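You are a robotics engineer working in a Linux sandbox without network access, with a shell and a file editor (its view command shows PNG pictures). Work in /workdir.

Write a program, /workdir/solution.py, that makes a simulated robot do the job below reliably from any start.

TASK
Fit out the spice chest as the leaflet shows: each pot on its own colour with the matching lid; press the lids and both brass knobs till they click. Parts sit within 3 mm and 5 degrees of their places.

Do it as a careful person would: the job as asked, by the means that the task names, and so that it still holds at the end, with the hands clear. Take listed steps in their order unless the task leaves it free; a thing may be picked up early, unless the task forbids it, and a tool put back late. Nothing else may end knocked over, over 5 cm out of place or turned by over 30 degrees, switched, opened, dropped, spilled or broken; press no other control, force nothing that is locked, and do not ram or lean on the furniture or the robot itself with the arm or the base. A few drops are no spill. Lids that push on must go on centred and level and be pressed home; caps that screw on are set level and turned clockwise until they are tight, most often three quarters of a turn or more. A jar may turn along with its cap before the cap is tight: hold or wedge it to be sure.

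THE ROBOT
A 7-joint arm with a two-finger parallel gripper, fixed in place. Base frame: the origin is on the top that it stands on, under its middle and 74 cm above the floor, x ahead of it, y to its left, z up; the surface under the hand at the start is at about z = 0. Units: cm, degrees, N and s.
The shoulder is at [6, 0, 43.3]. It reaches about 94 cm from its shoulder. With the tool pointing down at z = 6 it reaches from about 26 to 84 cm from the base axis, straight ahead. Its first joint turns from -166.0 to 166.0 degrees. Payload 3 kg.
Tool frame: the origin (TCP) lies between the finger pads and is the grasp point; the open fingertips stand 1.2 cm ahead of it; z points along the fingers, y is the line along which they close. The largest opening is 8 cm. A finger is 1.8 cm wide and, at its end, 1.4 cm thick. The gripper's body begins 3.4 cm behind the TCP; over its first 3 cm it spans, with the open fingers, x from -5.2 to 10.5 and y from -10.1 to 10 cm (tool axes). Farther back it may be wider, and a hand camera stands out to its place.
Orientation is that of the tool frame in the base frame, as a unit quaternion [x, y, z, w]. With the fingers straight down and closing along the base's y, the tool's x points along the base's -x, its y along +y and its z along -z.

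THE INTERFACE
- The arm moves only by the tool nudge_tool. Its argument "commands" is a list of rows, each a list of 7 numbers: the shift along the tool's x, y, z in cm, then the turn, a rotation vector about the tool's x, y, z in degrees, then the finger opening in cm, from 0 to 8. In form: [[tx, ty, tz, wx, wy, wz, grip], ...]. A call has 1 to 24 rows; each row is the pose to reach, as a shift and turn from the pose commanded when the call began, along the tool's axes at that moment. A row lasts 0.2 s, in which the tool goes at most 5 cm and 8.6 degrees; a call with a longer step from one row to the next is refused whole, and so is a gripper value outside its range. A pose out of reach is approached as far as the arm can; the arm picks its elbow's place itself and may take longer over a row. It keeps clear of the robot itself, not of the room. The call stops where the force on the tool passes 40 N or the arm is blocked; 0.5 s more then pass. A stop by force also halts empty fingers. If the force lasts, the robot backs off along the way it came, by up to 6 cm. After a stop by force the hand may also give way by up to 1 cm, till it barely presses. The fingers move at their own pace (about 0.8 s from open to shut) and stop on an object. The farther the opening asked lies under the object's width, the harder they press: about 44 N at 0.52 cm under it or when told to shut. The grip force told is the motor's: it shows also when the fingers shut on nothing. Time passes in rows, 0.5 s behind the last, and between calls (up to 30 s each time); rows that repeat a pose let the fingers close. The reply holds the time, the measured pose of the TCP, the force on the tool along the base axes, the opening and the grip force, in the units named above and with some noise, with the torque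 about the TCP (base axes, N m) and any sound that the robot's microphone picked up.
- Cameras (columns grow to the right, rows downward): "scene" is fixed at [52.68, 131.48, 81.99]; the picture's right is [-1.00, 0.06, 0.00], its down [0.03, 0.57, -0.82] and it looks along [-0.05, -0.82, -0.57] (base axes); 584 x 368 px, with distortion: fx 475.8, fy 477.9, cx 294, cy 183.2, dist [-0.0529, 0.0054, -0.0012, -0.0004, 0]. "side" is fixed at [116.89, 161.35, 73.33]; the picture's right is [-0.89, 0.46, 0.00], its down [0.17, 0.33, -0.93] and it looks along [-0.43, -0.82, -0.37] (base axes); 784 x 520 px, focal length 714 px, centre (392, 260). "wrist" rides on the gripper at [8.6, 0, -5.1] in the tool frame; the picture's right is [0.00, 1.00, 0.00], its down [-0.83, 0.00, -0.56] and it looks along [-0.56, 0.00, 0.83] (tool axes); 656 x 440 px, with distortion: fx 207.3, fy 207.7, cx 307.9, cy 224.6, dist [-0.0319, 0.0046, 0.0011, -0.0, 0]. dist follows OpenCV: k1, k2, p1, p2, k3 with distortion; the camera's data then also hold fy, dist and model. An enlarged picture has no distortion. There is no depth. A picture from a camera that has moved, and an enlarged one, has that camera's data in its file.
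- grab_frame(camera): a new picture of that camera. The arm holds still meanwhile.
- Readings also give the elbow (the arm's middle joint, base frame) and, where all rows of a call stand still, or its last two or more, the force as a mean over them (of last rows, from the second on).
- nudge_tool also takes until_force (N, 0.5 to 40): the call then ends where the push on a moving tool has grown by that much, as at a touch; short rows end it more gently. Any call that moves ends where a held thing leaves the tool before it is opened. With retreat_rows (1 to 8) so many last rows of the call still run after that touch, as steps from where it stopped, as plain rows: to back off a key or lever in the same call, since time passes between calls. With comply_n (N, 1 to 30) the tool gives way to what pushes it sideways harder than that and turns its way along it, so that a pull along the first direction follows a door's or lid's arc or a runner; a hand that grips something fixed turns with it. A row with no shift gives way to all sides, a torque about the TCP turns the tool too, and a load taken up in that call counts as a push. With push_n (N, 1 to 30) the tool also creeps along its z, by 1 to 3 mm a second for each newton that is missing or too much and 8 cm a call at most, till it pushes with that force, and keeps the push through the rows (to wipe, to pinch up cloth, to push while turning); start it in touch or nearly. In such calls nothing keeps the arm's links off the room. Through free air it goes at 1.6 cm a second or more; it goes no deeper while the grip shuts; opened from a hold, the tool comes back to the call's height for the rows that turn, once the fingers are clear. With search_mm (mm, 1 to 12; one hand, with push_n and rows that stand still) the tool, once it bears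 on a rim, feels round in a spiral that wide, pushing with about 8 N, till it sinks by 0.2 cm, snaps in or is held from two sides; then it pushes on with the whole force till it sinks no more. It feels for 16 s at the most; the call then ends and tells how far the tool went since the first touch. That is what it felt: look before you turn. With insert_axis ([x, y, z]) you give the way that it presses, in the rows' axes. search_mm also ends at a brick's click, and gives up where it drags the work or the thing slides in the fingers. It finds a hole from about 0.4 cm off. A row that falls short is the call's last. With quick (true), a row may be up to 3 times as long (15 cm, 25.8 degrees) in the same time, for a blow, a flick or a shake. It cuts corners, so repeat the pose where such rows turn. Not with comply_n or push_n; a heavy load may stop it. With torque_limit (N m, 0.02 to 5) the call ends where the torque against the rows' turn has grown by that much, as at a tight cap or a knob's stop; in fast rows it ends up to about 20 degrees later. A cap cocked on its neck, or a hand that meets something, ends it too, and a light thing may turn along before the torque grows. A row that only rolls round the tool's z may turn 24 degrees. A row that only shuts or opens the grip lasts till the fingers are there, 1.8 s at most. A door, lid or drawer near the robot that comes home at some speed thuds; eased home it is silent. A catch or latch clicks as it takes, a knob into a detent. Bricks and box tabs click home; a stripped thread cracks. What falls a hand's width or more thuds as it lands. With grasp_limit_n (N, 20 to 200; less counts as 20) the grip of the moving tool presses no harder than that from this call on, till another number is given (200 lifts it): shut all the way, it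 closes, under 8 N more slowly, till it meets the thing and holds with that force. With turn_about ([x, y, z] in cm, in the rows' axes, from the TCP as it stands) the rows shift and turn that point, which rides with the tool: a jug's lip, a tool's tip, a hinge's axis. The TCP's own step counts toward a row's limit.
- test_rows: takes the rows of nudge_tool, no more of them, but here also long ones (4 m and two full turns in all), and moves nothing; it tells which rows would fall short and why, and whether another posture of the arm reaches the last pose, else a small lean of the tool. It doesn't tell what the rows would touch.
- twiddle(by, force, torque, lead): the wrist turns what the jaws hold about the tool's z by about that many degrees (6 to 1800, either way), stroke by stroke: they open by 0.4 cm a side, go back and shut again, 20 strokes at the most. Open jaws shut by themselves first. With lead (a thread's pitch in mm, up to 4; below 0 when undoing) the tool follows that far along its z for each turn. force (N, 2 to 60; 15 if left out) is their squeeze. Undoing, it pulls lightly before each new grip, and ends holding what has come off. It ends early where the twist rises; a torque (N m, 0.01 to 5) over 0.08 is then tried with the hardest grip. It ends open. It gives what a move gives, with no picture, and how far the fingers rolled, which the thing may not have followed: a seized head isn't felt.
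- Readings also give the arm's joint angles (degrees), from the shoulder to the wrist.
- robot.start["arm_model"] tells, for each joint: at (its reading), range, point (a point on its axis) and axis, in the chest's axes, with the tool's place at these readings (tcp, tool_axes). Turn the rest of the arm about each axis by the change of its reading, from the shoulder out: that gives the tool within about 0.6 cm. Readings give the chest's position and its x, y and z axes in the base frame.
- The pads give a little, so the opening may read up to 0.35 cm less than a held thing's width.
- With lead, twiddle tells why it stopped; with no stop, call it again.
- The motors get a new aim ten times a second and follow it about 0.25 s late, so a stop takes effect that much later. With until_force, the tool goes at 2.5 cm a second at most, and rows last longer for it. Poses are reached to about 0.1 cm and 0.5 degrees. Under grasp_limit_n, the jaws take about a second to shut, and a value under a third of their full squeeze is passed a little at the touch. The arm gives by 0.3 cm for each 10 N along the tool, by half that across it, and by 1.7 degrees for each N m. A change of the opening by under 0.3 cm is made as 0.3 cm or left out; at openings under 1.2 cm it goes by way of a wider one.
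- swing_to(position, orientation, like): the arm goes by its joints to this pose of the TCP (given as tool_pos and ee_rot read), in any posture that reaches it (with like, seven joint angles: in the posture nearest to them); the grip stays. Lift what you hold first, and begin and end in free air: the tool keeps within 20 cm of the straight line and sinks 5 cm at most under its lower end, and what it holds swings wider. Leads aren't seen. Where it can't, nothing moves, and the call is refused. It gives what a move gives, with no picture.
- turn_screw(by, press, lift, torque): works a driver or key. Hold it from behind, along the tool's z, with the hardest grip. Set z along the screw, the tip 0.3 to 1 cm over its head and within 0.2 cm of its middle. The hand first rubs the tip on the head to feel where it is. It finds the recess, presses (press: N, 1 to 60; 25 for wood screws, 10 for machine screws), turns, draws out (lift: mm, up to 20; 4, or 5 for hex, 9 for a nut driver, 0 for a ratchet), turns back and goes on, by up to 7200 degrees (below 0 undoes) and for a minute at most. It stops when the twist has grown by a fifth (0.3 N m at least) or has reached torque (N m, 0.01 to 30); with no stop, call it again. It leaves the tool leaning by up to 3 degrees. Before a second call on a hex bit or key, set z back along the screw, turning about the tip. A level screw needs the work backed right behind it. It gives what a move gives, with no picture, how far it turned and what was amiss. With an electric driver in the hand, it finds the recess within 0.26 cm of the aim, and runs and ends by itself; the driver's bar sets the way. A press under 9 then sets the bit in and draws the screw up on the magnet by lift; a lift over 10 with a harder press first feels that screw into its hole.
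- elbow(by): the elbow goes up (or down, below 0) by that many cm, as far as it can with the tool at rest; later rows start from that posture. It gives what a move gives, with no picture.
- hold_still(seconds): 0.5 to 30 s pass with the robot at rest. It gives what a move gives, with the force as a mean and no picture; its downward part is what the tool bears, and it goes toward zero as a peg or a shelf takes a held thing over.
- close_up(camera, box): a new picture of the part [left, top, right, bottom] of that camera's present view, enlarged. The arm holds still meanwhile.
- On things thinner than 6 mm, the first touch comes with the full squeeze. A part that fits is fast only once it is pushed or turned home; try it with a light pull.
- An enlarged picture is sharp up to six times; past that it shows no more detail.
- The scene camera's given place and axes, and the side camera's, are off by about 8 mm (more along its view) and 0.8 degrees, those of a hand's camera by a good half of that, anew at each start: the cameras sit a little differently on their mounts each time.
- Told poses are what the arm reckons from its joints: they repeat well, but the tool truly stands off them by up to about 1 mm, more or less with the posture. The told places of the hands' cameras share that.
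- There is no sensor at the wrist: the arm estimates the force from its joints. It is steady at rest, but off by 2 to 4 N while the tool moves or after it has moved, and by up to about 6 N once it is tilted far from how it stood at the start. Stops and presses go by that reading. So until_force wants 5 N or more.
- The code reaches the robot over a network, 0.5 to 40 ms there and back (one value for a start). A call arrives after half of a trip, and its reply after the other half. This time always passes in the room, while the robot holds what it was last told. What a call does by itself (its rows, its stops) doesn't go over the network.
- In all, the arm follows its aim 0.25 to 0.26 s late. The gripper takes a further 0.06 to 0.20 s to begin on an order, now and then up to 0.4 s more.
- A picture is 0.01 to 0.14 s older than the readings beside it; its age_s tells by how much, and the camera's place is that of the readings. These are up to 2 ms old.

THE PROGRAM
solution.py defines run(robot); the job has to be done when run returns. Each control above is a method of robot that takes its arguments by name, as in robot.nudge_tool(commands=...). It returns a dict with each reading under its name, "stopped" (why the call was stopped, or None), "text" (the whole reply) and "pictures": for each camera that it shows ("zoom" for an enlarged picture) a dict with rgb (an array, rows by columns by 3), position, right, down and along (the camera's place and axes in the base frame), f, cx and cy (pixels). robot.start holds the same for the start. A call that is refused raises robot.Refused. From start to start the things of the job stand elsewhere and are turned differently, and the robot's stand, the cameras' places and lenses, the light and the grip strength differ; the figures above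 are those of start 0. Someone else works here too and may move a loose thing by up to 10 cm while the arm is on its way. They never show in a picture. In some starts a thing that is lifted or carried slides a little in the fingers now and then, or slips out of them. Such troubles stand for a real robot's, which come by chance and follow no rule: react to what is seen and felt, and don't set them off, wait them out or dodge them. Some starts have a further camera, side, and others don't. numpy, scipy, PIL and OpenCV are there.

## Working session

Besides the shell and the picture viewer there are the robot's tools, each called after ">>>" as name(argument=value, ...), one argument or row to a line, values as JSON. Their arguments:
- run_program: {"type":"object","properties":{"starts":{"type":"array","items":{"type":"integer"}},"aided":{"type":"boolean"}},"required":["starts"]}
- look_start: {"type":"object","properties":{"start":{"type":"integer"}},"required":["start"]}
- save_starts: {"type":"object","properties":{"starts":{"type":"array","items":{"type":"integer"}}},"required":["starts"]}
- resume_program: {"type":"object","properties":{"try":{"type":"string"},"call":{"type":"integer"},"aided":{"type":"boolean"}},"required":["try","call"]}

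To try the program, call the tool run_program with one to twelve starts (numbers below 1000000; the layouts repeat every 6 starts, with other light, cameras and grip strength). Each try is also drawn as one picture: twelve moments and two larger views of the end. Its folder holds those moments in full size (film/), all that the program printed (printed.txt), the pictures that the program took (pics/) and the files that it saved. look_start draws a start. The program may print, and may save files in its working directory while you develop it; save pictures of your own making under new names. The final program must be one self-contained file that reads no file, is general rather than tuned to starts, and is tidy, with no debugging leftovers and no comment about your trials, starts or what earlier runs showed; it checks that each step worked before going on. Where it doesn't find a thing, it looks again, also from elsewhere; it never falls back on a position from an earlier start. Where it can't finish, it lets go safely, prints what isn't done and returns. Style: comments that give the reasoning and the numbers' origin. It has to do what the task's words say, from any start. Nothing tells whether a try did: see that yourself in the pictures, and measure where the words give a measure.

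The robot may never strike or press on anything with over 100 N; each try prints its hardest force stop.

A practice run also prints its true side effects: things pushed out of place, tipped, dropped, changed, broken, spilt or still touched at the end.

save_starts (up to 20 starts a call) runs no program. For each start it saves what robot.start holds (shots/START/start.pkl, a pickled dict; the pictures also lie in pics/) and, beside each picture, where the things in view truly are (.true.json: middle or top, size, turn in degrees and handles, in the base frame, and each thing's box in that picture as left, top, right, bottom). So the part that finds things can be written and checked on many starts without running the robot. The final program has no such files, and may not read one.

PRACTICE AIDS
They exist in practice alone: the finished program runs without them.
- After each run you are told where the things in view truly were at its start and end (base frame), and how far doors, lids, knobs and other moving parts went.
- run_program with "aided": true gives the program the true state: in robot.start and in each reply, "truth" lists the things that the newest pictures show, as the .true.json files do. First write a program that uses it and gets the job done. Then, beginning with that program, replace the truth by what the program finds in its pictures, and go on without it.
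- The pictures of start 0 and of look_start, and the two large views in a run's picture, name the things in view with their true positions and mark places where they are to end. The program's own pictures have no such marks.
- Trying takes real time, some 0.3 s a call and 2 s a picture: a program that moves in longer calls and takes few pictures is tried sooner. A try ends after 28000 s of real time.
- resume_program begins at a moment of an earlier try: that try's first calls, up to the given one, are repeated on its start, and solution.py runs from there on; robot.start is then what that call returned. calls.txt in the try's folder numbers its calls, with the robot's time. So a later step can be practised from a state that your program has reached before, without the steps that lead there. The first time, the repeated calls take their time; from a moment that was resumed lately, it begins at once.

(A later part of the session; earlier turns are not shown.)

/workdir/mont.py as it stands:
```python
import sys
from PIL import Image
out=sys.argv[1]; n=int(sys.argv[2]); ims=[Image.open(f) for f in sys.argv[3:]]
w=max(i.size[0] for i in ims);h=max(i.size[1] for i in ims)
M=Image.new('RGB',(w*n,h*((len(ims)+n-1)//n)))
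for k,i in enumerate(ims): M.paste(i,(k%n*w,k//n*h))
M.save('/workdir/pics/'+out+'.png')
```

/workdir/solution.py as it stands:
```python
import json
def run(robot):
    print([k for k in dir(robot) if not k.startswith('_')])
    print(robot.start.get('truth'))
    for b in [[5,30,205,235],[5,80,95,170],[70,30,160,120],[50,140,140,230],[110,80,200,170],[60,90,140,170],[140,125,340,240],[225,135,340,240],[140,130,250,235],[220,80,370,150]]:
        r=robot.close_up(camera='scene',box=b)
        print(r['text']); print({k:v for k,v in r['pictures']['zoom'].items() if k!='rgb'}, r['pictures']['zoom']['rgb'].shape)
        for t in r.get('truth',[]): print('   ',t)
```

View /workdir/pics/a.png

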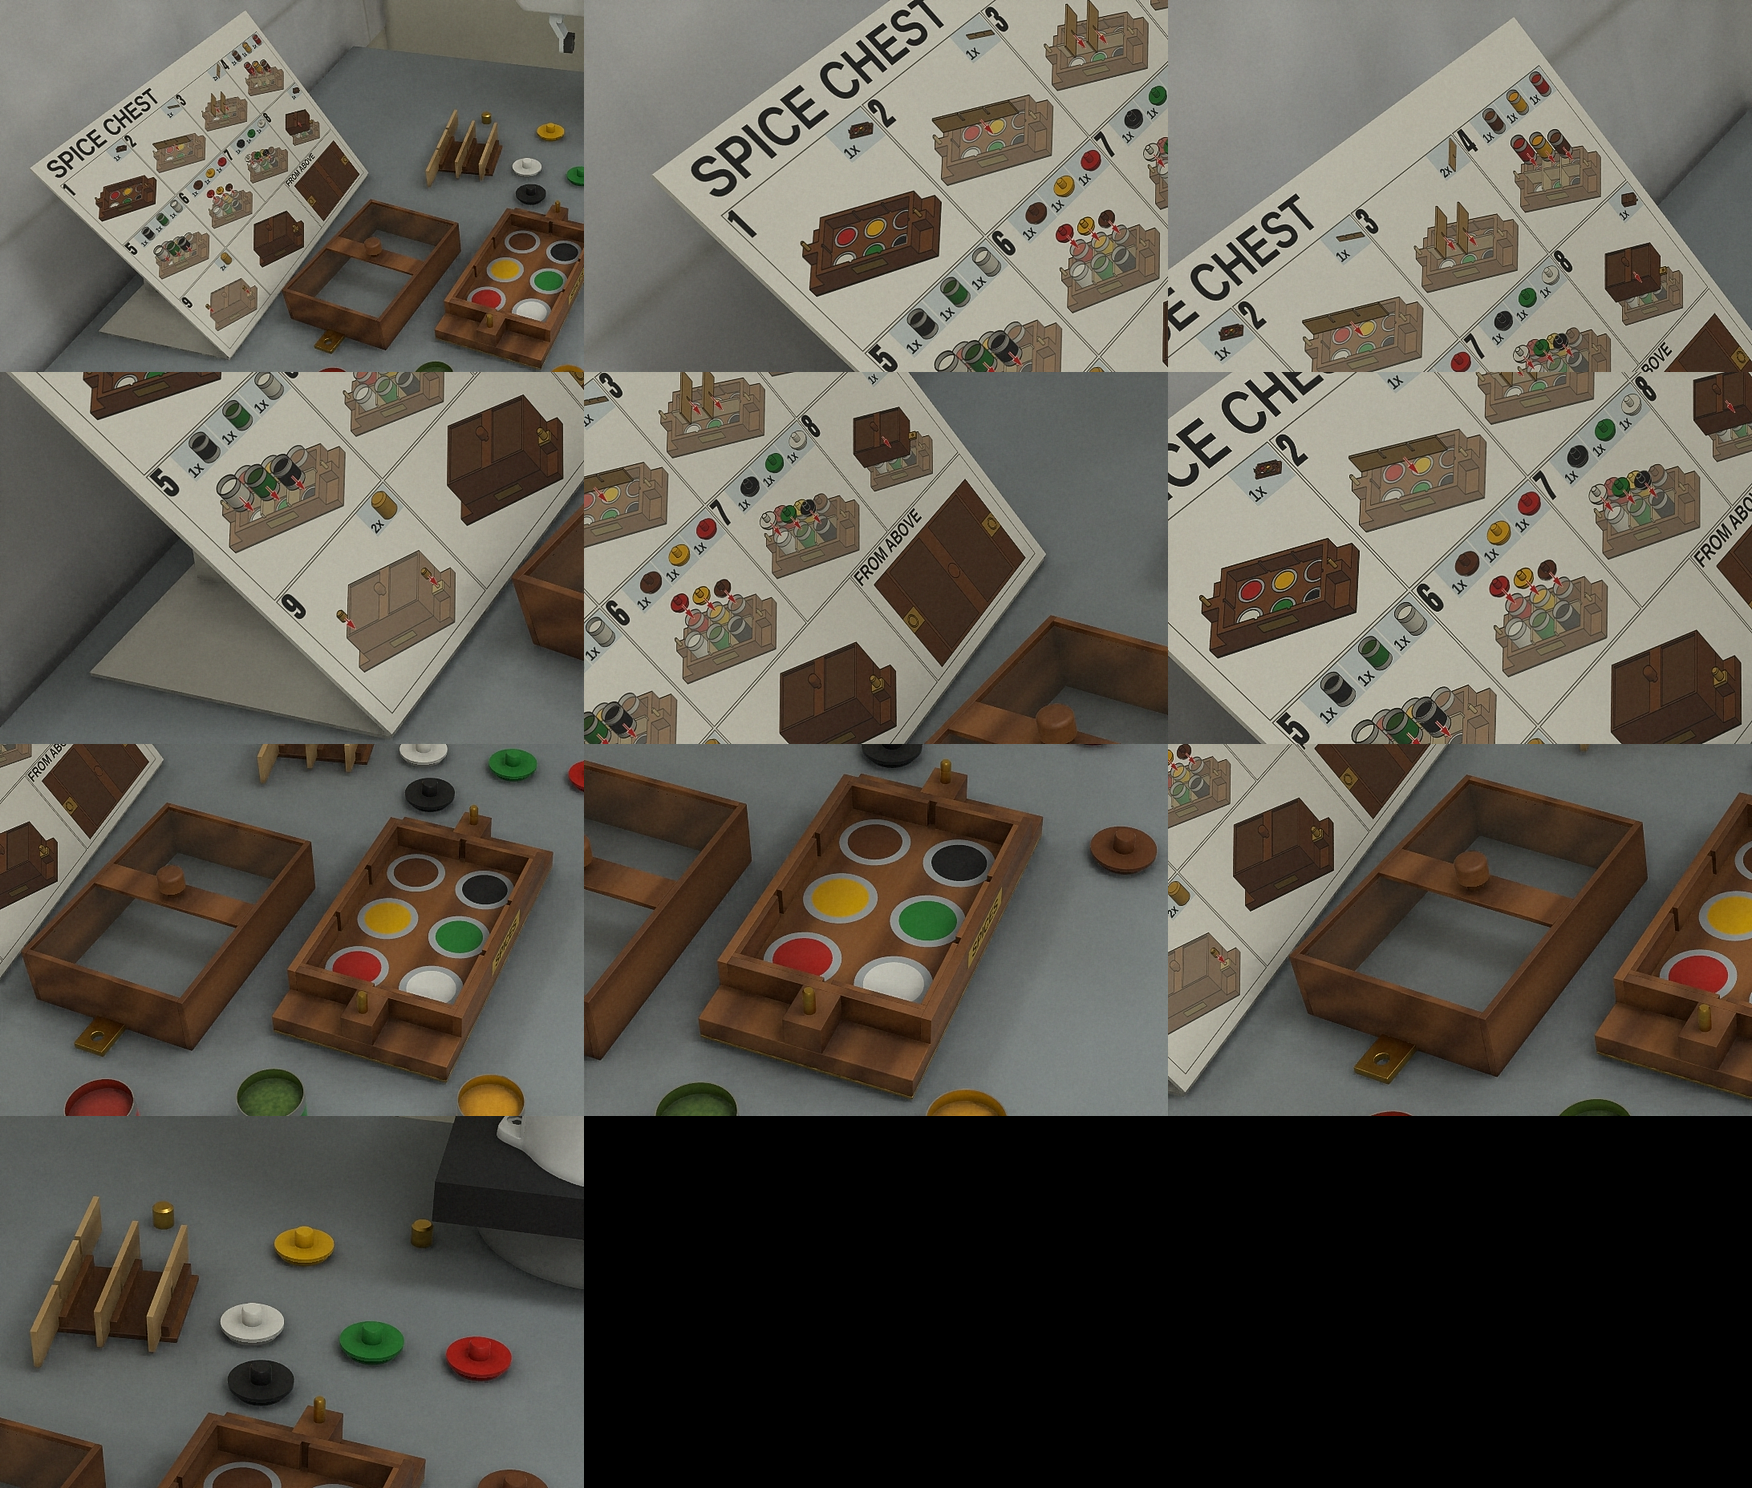

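```bash
cd /workdir; mkdir -p dev; cat > dev/base0.py <<'E'
import numpy as np, time, pickle
from scipy.spatial.transform import Rotation as Rot
def down(yaw, lean=0, lean_dir=0):
    """yaw: heading of the tool's x axis in the base frame."""
    a=np.radians(yaw); x=np.array([np.cos(a),np.sin(a),0]); z=np.array([0,0,-1.])
    R=np.c_[x,np.cross(z,x),z]
    b=np.radians(lean_dir); ax=np.array([np.sin(b),-np.cos(b),0])
    return Rot.from_rotvec(ax*np.radians(lean)).as_matrix()@R
class A:
    def __init__(s,robot):
        s.r=robot; s.g=robot.start['opening']; s.g=min(8,s.g); s.upd(robot.start); s.log=[]
    def upd(s,r):
        s.last=r; s.p=np.array(r['tool_pos']); s.R=Rot.from_quat(r['ee_rot']).as_matrix(); return r
    def go(s,p=None,R=None,g=None,step=4.,hold=0,v=True,**kw):
        p=s.p if p is None else np.array(p,float); R=s.R if R is None else R
        if g is not None: s.g=g
        while True:
            d=s.R.T@(p-s.p); w=np.degrees(Rot.from_matrix(s.R.T@R).as_rotvec())
            n=int(max(1,np.ceil(np.linalg.norm(d)/step),np.ceil(np.linalg.norm(w)/8)))
            rows=[[*(d*k/n),*(w*k/n),s.g] for k in range(1,n+1)]; rows+=[rows[-1]]*hold
            t=time.time()
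            r=s.upd(s.r.nudge_tool(commands=[[float(x) for x in q] for q in rows[:24]],**kw))
            if v: print('go',p.round(2),'err',(s.p-p).round(2),np.degrees(Rot.from_matrix(s.R@R.T).as_rotvec()).round(2),'F',r['force'],'op',r['opening'],r['gripper_force'],'q',r['joint angles'],r['stopped'],'t',r['time_s'],round(time.time()-t,1),list(r['pictures']))
            if n<=24 or r['stopped']: return r
    def pic(s,cam='wrist',box=None):
        r=s.r.grab_frame(camera=cam) if box is None else s.r.close_up(camera=cam,box=[int(b) for b in box])
        P=list(r['pictures'].values())[0]
        s.log.append(dict(P,cam=cam,box=box,p=s.p,R=s.R,rep={k:v for k,v in r.items() if k!='pictures'}))
        return r
    def save(s): pickle.dump(s.log,open('log.pkl','wb'))
    def zoom(s,cam,X,half,P=None):
        P=P or s.r.start['pictures'][cam]
        if cam=='wrist':
            p0=np.array(s.r.start['tool_pos']); R0=Rot.from_quat(s.r.start['ee_rot']).as_matrix()
            X=p0+R0@s.R.T@(np.array(X)-s.p)
        d=np.array(X)-P['position']; z=d@P['along']; u=P['cx']+P['f']*(d@P['right'])/z; v=P['cy']+P['f']*(d@P['down'])/z
        h=half*P['f']/z; H,W=P['rgb'].shape[:2]
        return s.pic(cam,[max(0,u-h*W/H),max(0,v-h),min(W,u+h*W/H),min(H,v+h)])
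E
cat > dev/e1.py <<'E'
def run(robot):
    a=A(robot)
    B=np.array([50.2,-18.6,1.])
    r=a.go([52,-15,22],down(180)); print(r['text']); print(r.keys())
    r=a.pic(); print(r['text']); print(r.keys())
    for yaw in [172,262,352,82]:
        if yaw==82: a.go(None,down(220))
        # camera straight above, looking down
        for lean,d in [(34,24),(0,24)]:
            R=down(yaw,lean,yaw)
            cam=np.array([8.6,0,-5.1]); al=np.array([-.56,0,.83])
            if lean==0: al=np.array([-.3,0,.954])
            p=B-R@(cam+al*d)
            a.go(p,R,hold=1); a.pic(); r=a.zoom('wrist',B,13 if yaw in(172,352) else 10)
        a.zoom('side',a.p+[0,0,6],12); a.zoom('scene',a.p+[0,0,6],12)
    print(r['text'])
    for name,X,hf in [('cover',[54.4,-38.8,4],11),('div',[21.5,-36.3,2],8),('lid',[38.4,-3.2,1],4),('pot',[69.5,-8.9,3],5)]:
        X=np.array(X)
        for yaw,lean,al,d in [(172,0,[-.3,0,.954],24),(82,0,[-.3,0,.954],24),(82,0,[-.7,0,.714],26)]:
            R=down(yaw,lean,yaw); p=X-R@(cam+np.array(al)*d)
            a.go(p,R,hold=1); a.pic(); a.zoom('wrist',X,hf)
    a.save()
E
cat dev/base0.py dev/e1.py > solution.py
```

```text
(no output)
```

>>> run_program(
  starts=[5],
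  aided=true,
)

```text
start 5: the program ran to its end; ended at 60 s after 71 calls; force stops 0; side effects: none; picture: runs/003_start5/film.png
truly, at the start (base frame, cm): teak chest base middle [50.2, -18.6, 3.0], turned 172.0 degrees; long divider middle [21.8, -40.3, 2.1], turned -176.0 degrees; short divider middle [21.2, -32.4, 2.1], turned -176.0 degrees; short divider middle [21.5, -36.3, 2.1], turned -176.0 degrees; brown spice pot middle [82.3, -26.1, 2.5], turned 176.0 degrees; red spice pot middle [76.1, -35.4, 2.5], turned -160.0 degrees; yellow spice pot middle [69.5, -8.9, 2.5], turned -171.0 degrees; green spice pot middle [72.5, -24.1, 2.5], turned 179.0 degrees; black spice pot middle [78.5, -11.7, 2.5], turned -160.0 degrees; chest cover middle [54.4, -38.8, 3.9], turned 171.0 degrees; white spice pot middle [86.9, -5.5, 2.5], turned -176.0 degrees; red pot lid middle [23.1, -7.7, 1.1], turned -169.0 degrees; brown pot lid middle [38.4, -3.2, 1.1], turned -143.0 degrees; white pot lid middle [22.6, -25.3, 1.1], turned -164.0 degrees; green pot lid middle [22.9, -15.9, 1.1], turned 164.0 degrees; black pot lid middle [29.8, -22.9, 1.1], turned 180.0 degrees
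truly, at the end (base frame, cm): teak chest base middle [50.2, -18.6, 3.0], turned 172.0 degrees; long divider middle [21.8, -40.3, 2.1], turned -176.0 degrees; short divider middle [21.2, -32.4, 2.1], turned -176.0 degrees; short divider middle [21.5, -36.3, 2.1], turned -176.0 degrees; brown spice pot middle [82.3, -26.1, 2.5], turned 176.0 degrees; red spice pot middle [76.1, -35.4, 2.5], turned -160.0 degrees; yellow spice pot middle [69.5, -8.9, 2.5], turned -171.0 degrees; green spice pot middle [72.5, -24.1, 2.5], turned 179.0 degrees; black spice pot middle [78.5, -11.7, 2.5], turned -160.0 degrees; chest cover middle [54.4, -38.8, 3.9], turned 171.0 degrees; white spice pot middle [86.9, -5.5, 2.5], turned -176.0 degrees; red pot lid middle [23.1, -7.7, 1.1], turned -169.0 degrees; brown pot lid middle [38.4, -3.2, 1.1], turned -143.0 degrees; white pot lid middle [22.6, -25.3, 1.1], turned -164.0 degrees; green pot lid middle [22.9, -15.9, 1.1], turned 164.0 degrees; black pot lid middle [29.8, -22.9, 1.1], turned 180.0 degrees
0.07 -0.23] F [-1.9, 1.3, 0.9] op 8.01 0.1 q [-83.2, 26.6, 54.1, 140.6, -45.1, 31.1, -31.3] None t 21.6 2.0 []
go [ 49.61 -22.83  15.99] err [-0.03 -0.01  0.05] [-0.11  0.01 -0.06] F [-4.0, 0.0, 0.3] op 8.01 0.0 q [-77.6, 35.6, 40.9, 126.9, 9.1, 43.4, 51.6] None t 25.9 2.3 []
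go [ 50.01 -19.99  18.8 ] err [0.02 0.04 0.01] [ 0.15 -0.17  0.3 ] F [-1.3, -0.7, -1.6] op 8.01 0.0 q [-49.8, 17.6, 23.1, 140.2, -16.2, 24.3, 84.8] None t 27.7 0.8 []
2.37 times; it has an f, cx and cy of its own
go [ 55.79 -38.99  21.8 ] err [-0.05 -0.09 -0.01] [-0.11  0.01 -0.14] F [-4.0, 1.4, 0.9] op 8.01 0.0 q [-70.9, 36.8, 35.3, 107.5, -29.5, 45.0, -11.5] None t 30.9 1.5 []
go [ 54.21 -40.19  21.8 ] err [-0.04  0.06 -0.04] [-0.08  0.09 -0.28] F [-1.9, 1.5, 1.0] op 8.01 0.1 q [-57.9, 31.6, 19.0, 109.7, -15.3, 41.2, 68.4] None t 34.1 1.5 []
go [ 55.74 -29.29  17.46] err [-0.08  0.02  0.05] [ 0.08 -0.09 -0.03] F [-2.3, 1.7, -0.6] op 8.01 0.1 q [-51.2, 30.3, 19.8, 120.6, -18.7, 31.9, 80.1] None t 35.5 0.6 []
go [ 22.89 -36.49  19.8 ] err [ 0.06 -0.19 -0.01] [ 0.09 -0.35  0.2 ] F [-1.0, -0.9, 0.5] op 8.01 0.1 q [-104.9, 6.8, 37.1, 155.2, -11.4, 19.7, -49.5] None t 38.7 1.4 []
go [ 21.31 -37.69  19.8 ] err [ 0.03  0.04 -0.04] [-0.04  0.57 -0.19] F [-2.2, 0.8, 0.0] op 8.01 0.1 q [-94.9, 6.3, 25.4, 154.7, -9.3, 19.9, 37.3] None t 41.9 1.4 []
go [ 22.84 -26.79  15.46] err [-0.05  0.05  0.03] [ 0.16 -0.01  0.3 ] F [-1.8, -0.1, 0.1] op 8.01 0.0 q [-82.4, 6.9, 18.2, 168.6, -21.8, 5.4, 55.0] None t 43.5 0.6 []
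go [39.79 -3.39 18.8 ] err [ 0.03 -0.11  0.09] [-0.25 -0.33 -0.15] F [-1.3, 1.3, 1.7] op 8.01 0.1 q [-78.8, -1.0, 74.0, 166.8, 3.4, 13.2, 0.0] None t 46.7 1.4 []
go [38.21 -4.59 18.8 ] err [-0.01 -0.06 -0.03] [ 0.25  0.06 -0.11] F [-2.5, -0.8, -0.9] op 8.01 0.0 q [-86.5, -9.6, 88.5, 167.0, 37.0, 16.4, 64.2] None t 49.9 1.4 []
go [39.74  6.31 14.46] err [-0.03  0.13 -0.07] [ 0.16 -0.01  0.13] F [-2.1, 2.1, -0.3] op 8.01 0.1 q [-108.6, -20.0, 134.3, 158.5, 63.7, 15.9, 62.6] None t 51.5 0.7 []
go [70.89 -9.09 20.8 ] err [-0.01  0.    0.08] [-0.21  0.24  0.09] F [-2.9, 0.8, 1.3] op 8.01 0.2 q [-146.3, -48.3, 131.7, 100.2, 44.2, 52.7, -25.7] None t 54.9 1.4 []
go [ 69.31 -10.29  20.8 ] err [ 0.03 -0.01 -0.01] [-0.1  -0.24 -0.11] F [-2.3, 0.8, 0.4] op 8.01 0.0 q [-138.2, -55.4, 120.1, 102.6, 56.9, 58.0, 56.6] None t 58.0 1.5 []
go [70.84  0.61 16.46] err [-0.07 -0.07  0.1 ] [ 0.16 -0.01 -0.11] F [-2.2, -0.5, 1.0] op 8.01 0.2 q [-131.5, -59.7, 123.7, 99.9, 60.2, 56.1, 65.3] None t 60.2 0.9 []
```

```bash
cd /workdir; head -50 runs/003_start5/printed.txt; ls runs/003_start5 runs/003_start5/pics | grep -v json | tr '\n' ' '; head -5 runs/003_start5/calls.txt | cut -c1-300; head -3 runs/002_start5/printed.txt | cut -c1-400
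```

```text
go [ 52. -15.  22.] err [ 0.03  0.   -0.01] [0.   0.   0.34] F [-4.1, 1.9, 1.3] op 8.01 0.1 q [-1.1, 11.8, -16.1, 140.5, 6.9, 28.3, -23.3] None t 1.4 0.6 []
time_s: 1.4
tool_pos: [52.03, -15.0, 21.99]
ee_rot: [-0.003, 1.0, 0.0, 0.0]
force: [-4.1, 1.9, 1.3]
moment: [-0.29, -0.3, -0.08]
opening: 8.01
gripper_force: 0.1
joint angles: [-1.1, 11.8, -16.1, 140.5, 6.9, 28.3, -23.3]
elbow: [20.2, -2.6, 72.6]
joints allow a turn about the tool's z of: [180.0, -200.0]
chest position: [0.0, 0.0, 43.3]
chest axes: [[1.0, 0.0, 0.0], [0.0, 1.0, 0.0], [0.0, 0.0, 1.0]]
dict_keys(['stopped', 'text', 'time_s', 'tool_pos', 'ee_rot', 'force', 'moment', 'opening', 'gripper_force', 'joint angles', 'elbow', "joints allow a turn about the tool's z of", 'chest position', 'chest axes', 'truth', 'pictures'])
taken
dict_keys(['stopped', 'text', 'taken', 'truth', 'pictures'])
go [ 54.43 -19.19  15.99] err [-0.11 -0.07  0.02] [ 0.03  0.14 -0.16] F [-1.3, 1.9, 0.1] op 8.01 0.0 q [-3.8, 39.3, -17.3, 104.1, 4.2, 71.6, -14.9] None t 3.1 0.8 []
go [ 51.59 -18.79  18.8 ] err [ 0.02  0.09 -0.02] [-0.24 -0.21 -0.15] F [-2.0, 0.3, 0.8] op 8.01 0.0 q [-5.1, 17.8, -15.7, 138.7, 11.3, 24.2, -22.2] None t 4.9 0.8 []
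go [ 50.79 -14.37  15.99] err [-0.02  0.02 -0.03] [0.12 0.19 0.05] F [-0.6, -0.8, 0.1] op 8.01 0.1 q [16.7, 23.8, -27.4, 138.2, -51.1, 30.4, -43.9] None t 8.2 1.5 []
go [ 50.39 -17.21  18.8 ] err [ 0.01 -0.05  0.07] [ 0.08 -0.09 -0.03] F [-2.5, 1.5, -0.9] op 8.01 0.1 q [-21.4, 15.1, 0.2, 141.9, 0.1, 23.0, -103.3] None t 10.0 0.8 []
go [ 45.97 -18.01  15.99] err [ 0.01  0.07 -0.03] [-0.03 -0.14 -0.16] F [-1.7, 1.4, 0.7] op 8.01 0.0 q [-113.5, 58.4, 63.0, 146.4, -136.3, 27.0, -110.1] None t 15.6 2.5 []
go [ 48.81 -18.41  18.8 ] err [0.03 0.03 0.01] [0.13 0.22 0.32] F [-1.3, 0.0, 1.5] op 8.01 0.2 q [-98.5, 44.2, 69.2, 138.0, -65.4, 45.8, -151.8] None t 17.4 0.8 []
go [ 48.84 -18.38  18.81] err [ 0.   -0.05 -0.05] [-0.15  0.07 -0.23] F [-1.9, 1.3, 0.9] op 8.01 0.1 q [-83.2, 26.6, 54.1, 140.6, -45.1, 31.1, -31.3] None t 21.6 2.0 []
go [ 49.61 -22.83  15.99] err [-0.03 -0.01  0.05] [-0.11  0.01 -0.06] F [-4.0, 0.0, 0.3] op 8.01 0.0 q [-77.6, 35.6, 40.9, 126.9, 9.1, 43.4, 51.6] None t 25.9 2.3 []
go [ 50.01 -19.99  18.8 ] err [0.02 0.04 0.01] [ 0.15 -0.17  0.3 ] F [-1.3, -0.7, -1.6] op 8.01 0.0 q [-49.8, 17.6, 23.1, 140.2, -16.2, 24.3, 84.8] None t 27.7 0.8 []
2.37 times; it has an f, cx and cy of its own
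go [ 55.79 -38.99  21.8 ] err [-0.05 -0.09 -0.01] [-0.11  0.01 -0.14] F [-4.0, 1.4, 0.9] op 8.01 0.0 q [-70.9, 36.8, 35.3, 107.5, -29.5, 45.0, -11.5] None t 30.9 1.5 []
go [ 54.21 -40.19  21.8 ] err [-0.04  0.06 -0.04] [-0.08  0.09 -0.28] F [-1.9, 1.5, 1.0] op 8.01 0.1 q [-57.9, 31.6, 19.0, 109.7, -15.3, 41.2, 68.4] None t 34.1 1.5 []
go [ 55.74 -29.29  17.46] err [-0.08  0.02  0.05] [ 0.08 -0.09 -0.03] F [-2.3, 1.7, -0.6] op 8.01 0.1 q [-51.2, 30.3, 19.8, 120.6, -18.7, 31.9, 80.1] None t 35.5 0.6 []
go [ 22.89 -36.49  19.8 ] err [ 0.06 -0.19 -0.01] [ 0.09 -0.35  0.2 ] F [-1.0, -0.9, 0.5] op 8.01 0.1 q [-104.9, 6.8, 37.1, 155.2, -11.4, 19.7, -49.5] None t 38.7 1.4 []
go [ 21.31 -37.69  19.8 ] err [ 0.03  0.04 -0.04] [-0.04  0.57 -0.19] F [-2.2, 0.8, 0.0] op 8.01 0.1 q [-94.9, 6.3, 25.4, 154.7, -9.3, 19.9, 37.3] None t 41.9 1.4 []
go [ 22.84 -26.79  15.46] err [-0.05  0.05  0.03] [ 0.16 -0.01  0.3 ] F [-1.8, -0.1, 0.1] op 8.01 0.0 q [-82.4, 6.9, 18.2, 168.6, -21.8, 5.4, 55.0] None t 43.5 0.6 []
go [39.79 -3.39 18.8 ] err [ 0.03 -0.11  0.09] [-0.25 -0.33 -0.15] F [-1.3, 1.3, 1.7] op 8.01 0.1 q [-78.8, -1.0, 74.0, 166.8, 3.4, 13.2, 0.0] None t 46.7 1.4 []
go [38.21 -4.59 18.8 ] err [-0.01 -0.06 -0.03] [ 0.25  0.06 -0.11] F [-2.5, -0.8, -0.9] op 8.01 0.0 q [-86.5, -9.6, 88.5, 167.0, 37.0, 16.4, 64.2] None t 49.9 1.4 []
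go [39.74  6.31 14.46] err [-0.03  0.13 -0.07] [ 0.16 -0.01  0.13] F [-2.1, 2.1, -0.3] op 8.01 0.1 q [-108.6, -20.0, 134.3, 158.5, 63.7, 15.9, 62.6] None t 51.5 0.7 []
go [70.89 -9.09 20.8 ] err [-0.01  0.    0.08] [-0.21  0.24  0.09] F [-2.9, 0.8, 1.3] op 8.01 0.2 q [-146.3, -48.3, 131.7, 100.2, 44.2, 52.7, -25.7] None t 54.9 1.4 []
go [ 69.31 -10.29  20.8 ] err [ 0.03 -0.01 -0.01] [-0.1  -0.24 -0.11] F [-2.3, 0.8, 0.4] op 8.01 0.0 q [-138.2, -55.4, 120.1, 102.6, 56.9, 58.0, 56.6] None t 58.0 1.5 []
go [70.84  0.61 16.46] err [-0.07 -0.07  0.1 ] [ 0.16 -0.01 -0.11] F [-2.2, -0.5, 1.0] op 8.01 0.2 q [-131.5, -59.7, 123.7, 99.9, 60.2, 56.1, 65.3] None t 60.2 0.9 []
runs/003_start5: calls.txt film film.png log.pkl pics printed.txt solution.py  runs/003_start5/pics: 000_scene.png 000_side.png 000_wrist.png 002_wrist.png 004_wrist.png 005_zoom.png 007_wrist.png 008_zoom.png 009_zoom.png 011_zoom.png 013_wrist.png 014_zoom.png 016_wrist.png 017_zoom.png 019_zoom.png 020_zoom.png 023_wrist.png 024_zoom.png 026_wrist.png 027_zoom.png 028_zoom.png 029_zoom.png 033_wrist.png 034_zoom.png 037_wrist.png 038_zoom.png 039_zoom.png 040_zoom.png 042_wrist.png 043_zoom.png 046_wrist.png 047_zoom.png 049_wrist.png 050_zoom.png 052_wrist.png 053_zoom.png 056_wrist.png 057_zoom.png 059_wrist.png 060_zoom.png 062_wrist.png 063_zoom.png 066_wrist.png 067_zoom.png 069_wrist.png 070_zoom.png 072_wrist.png 073_zoom.png 076_wrist.png 077_zoom.png 080_wrist.png 081_zoom.png 1 1.4 s nudge_tool
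2 1.4 s grab_frame
3 3.1 s nudge_tool
4 3.2 s grab_frame
5 3.2 s close_up
['Refused', 'start']
[{'name': 'teak chest base', 'centre': [50.2, -18.6, 3.0], 'size': [27.6, 14.7, 6.0], 'yaw': 172.0, 'tilt': 0, 'foot_top_z': [0.0, 6.0]}, {'name': 'long divider', 'centre': [21.8, -40.3, 2.1], 'size': [19.7, 0.5, 3.2], 'yaw': -176.0, 'tilt': 0, 'foot_top_z': [0.5, 3.7]}, {'name': 'short divider', 'centre': [21.2, -32.4, 2.1], 'size': [13.2, 0.5, 3.2], 'yaw': -176.0, 'tilt': 0, 'foot_top_z': [0.5, 
1.77 times; it has an f, cx and cy of its own
```

View /workdir/runs/003_start5/film.png

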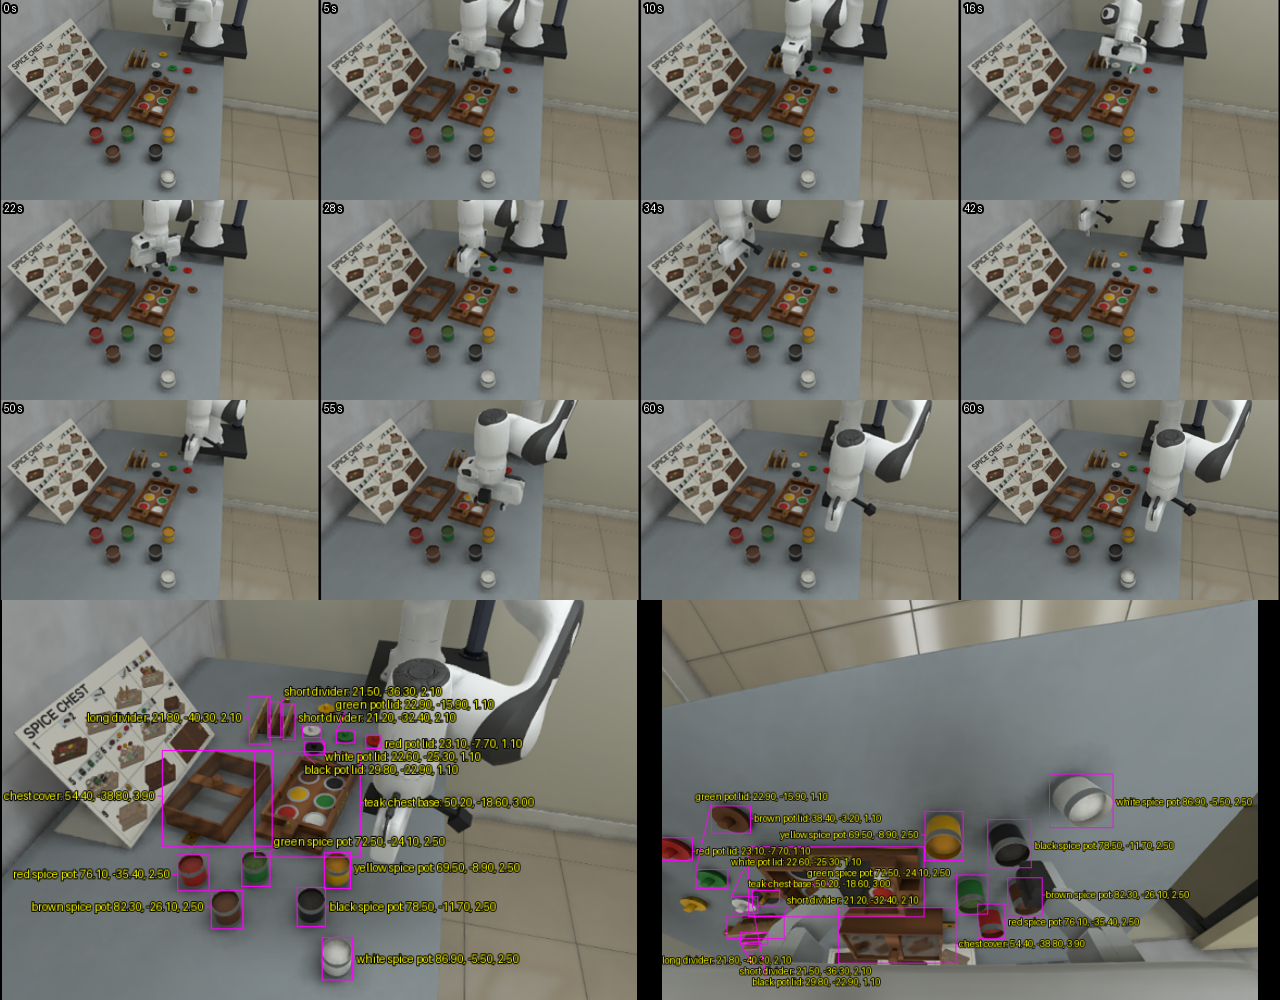

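```bash
cd /workdir/runs/003_start5/pics; python3 /workdir/mont.py a 3 005_zoom.png 014_zoom.png 027_zoom.png 043_zoom.png 047_zoom.png 050_zoom.png 053_zoom.png 057_zoom.png 060_zoom.png; python3 /workdir/mont.py b 3 063_zoom.png 070_zoom.png 073_zoom.png 081_zoom.png 009_zoom.png 019_zoom.png 028_zoom.png 039_zoom.png 040_zoom.png
```

```text
(no output)
```

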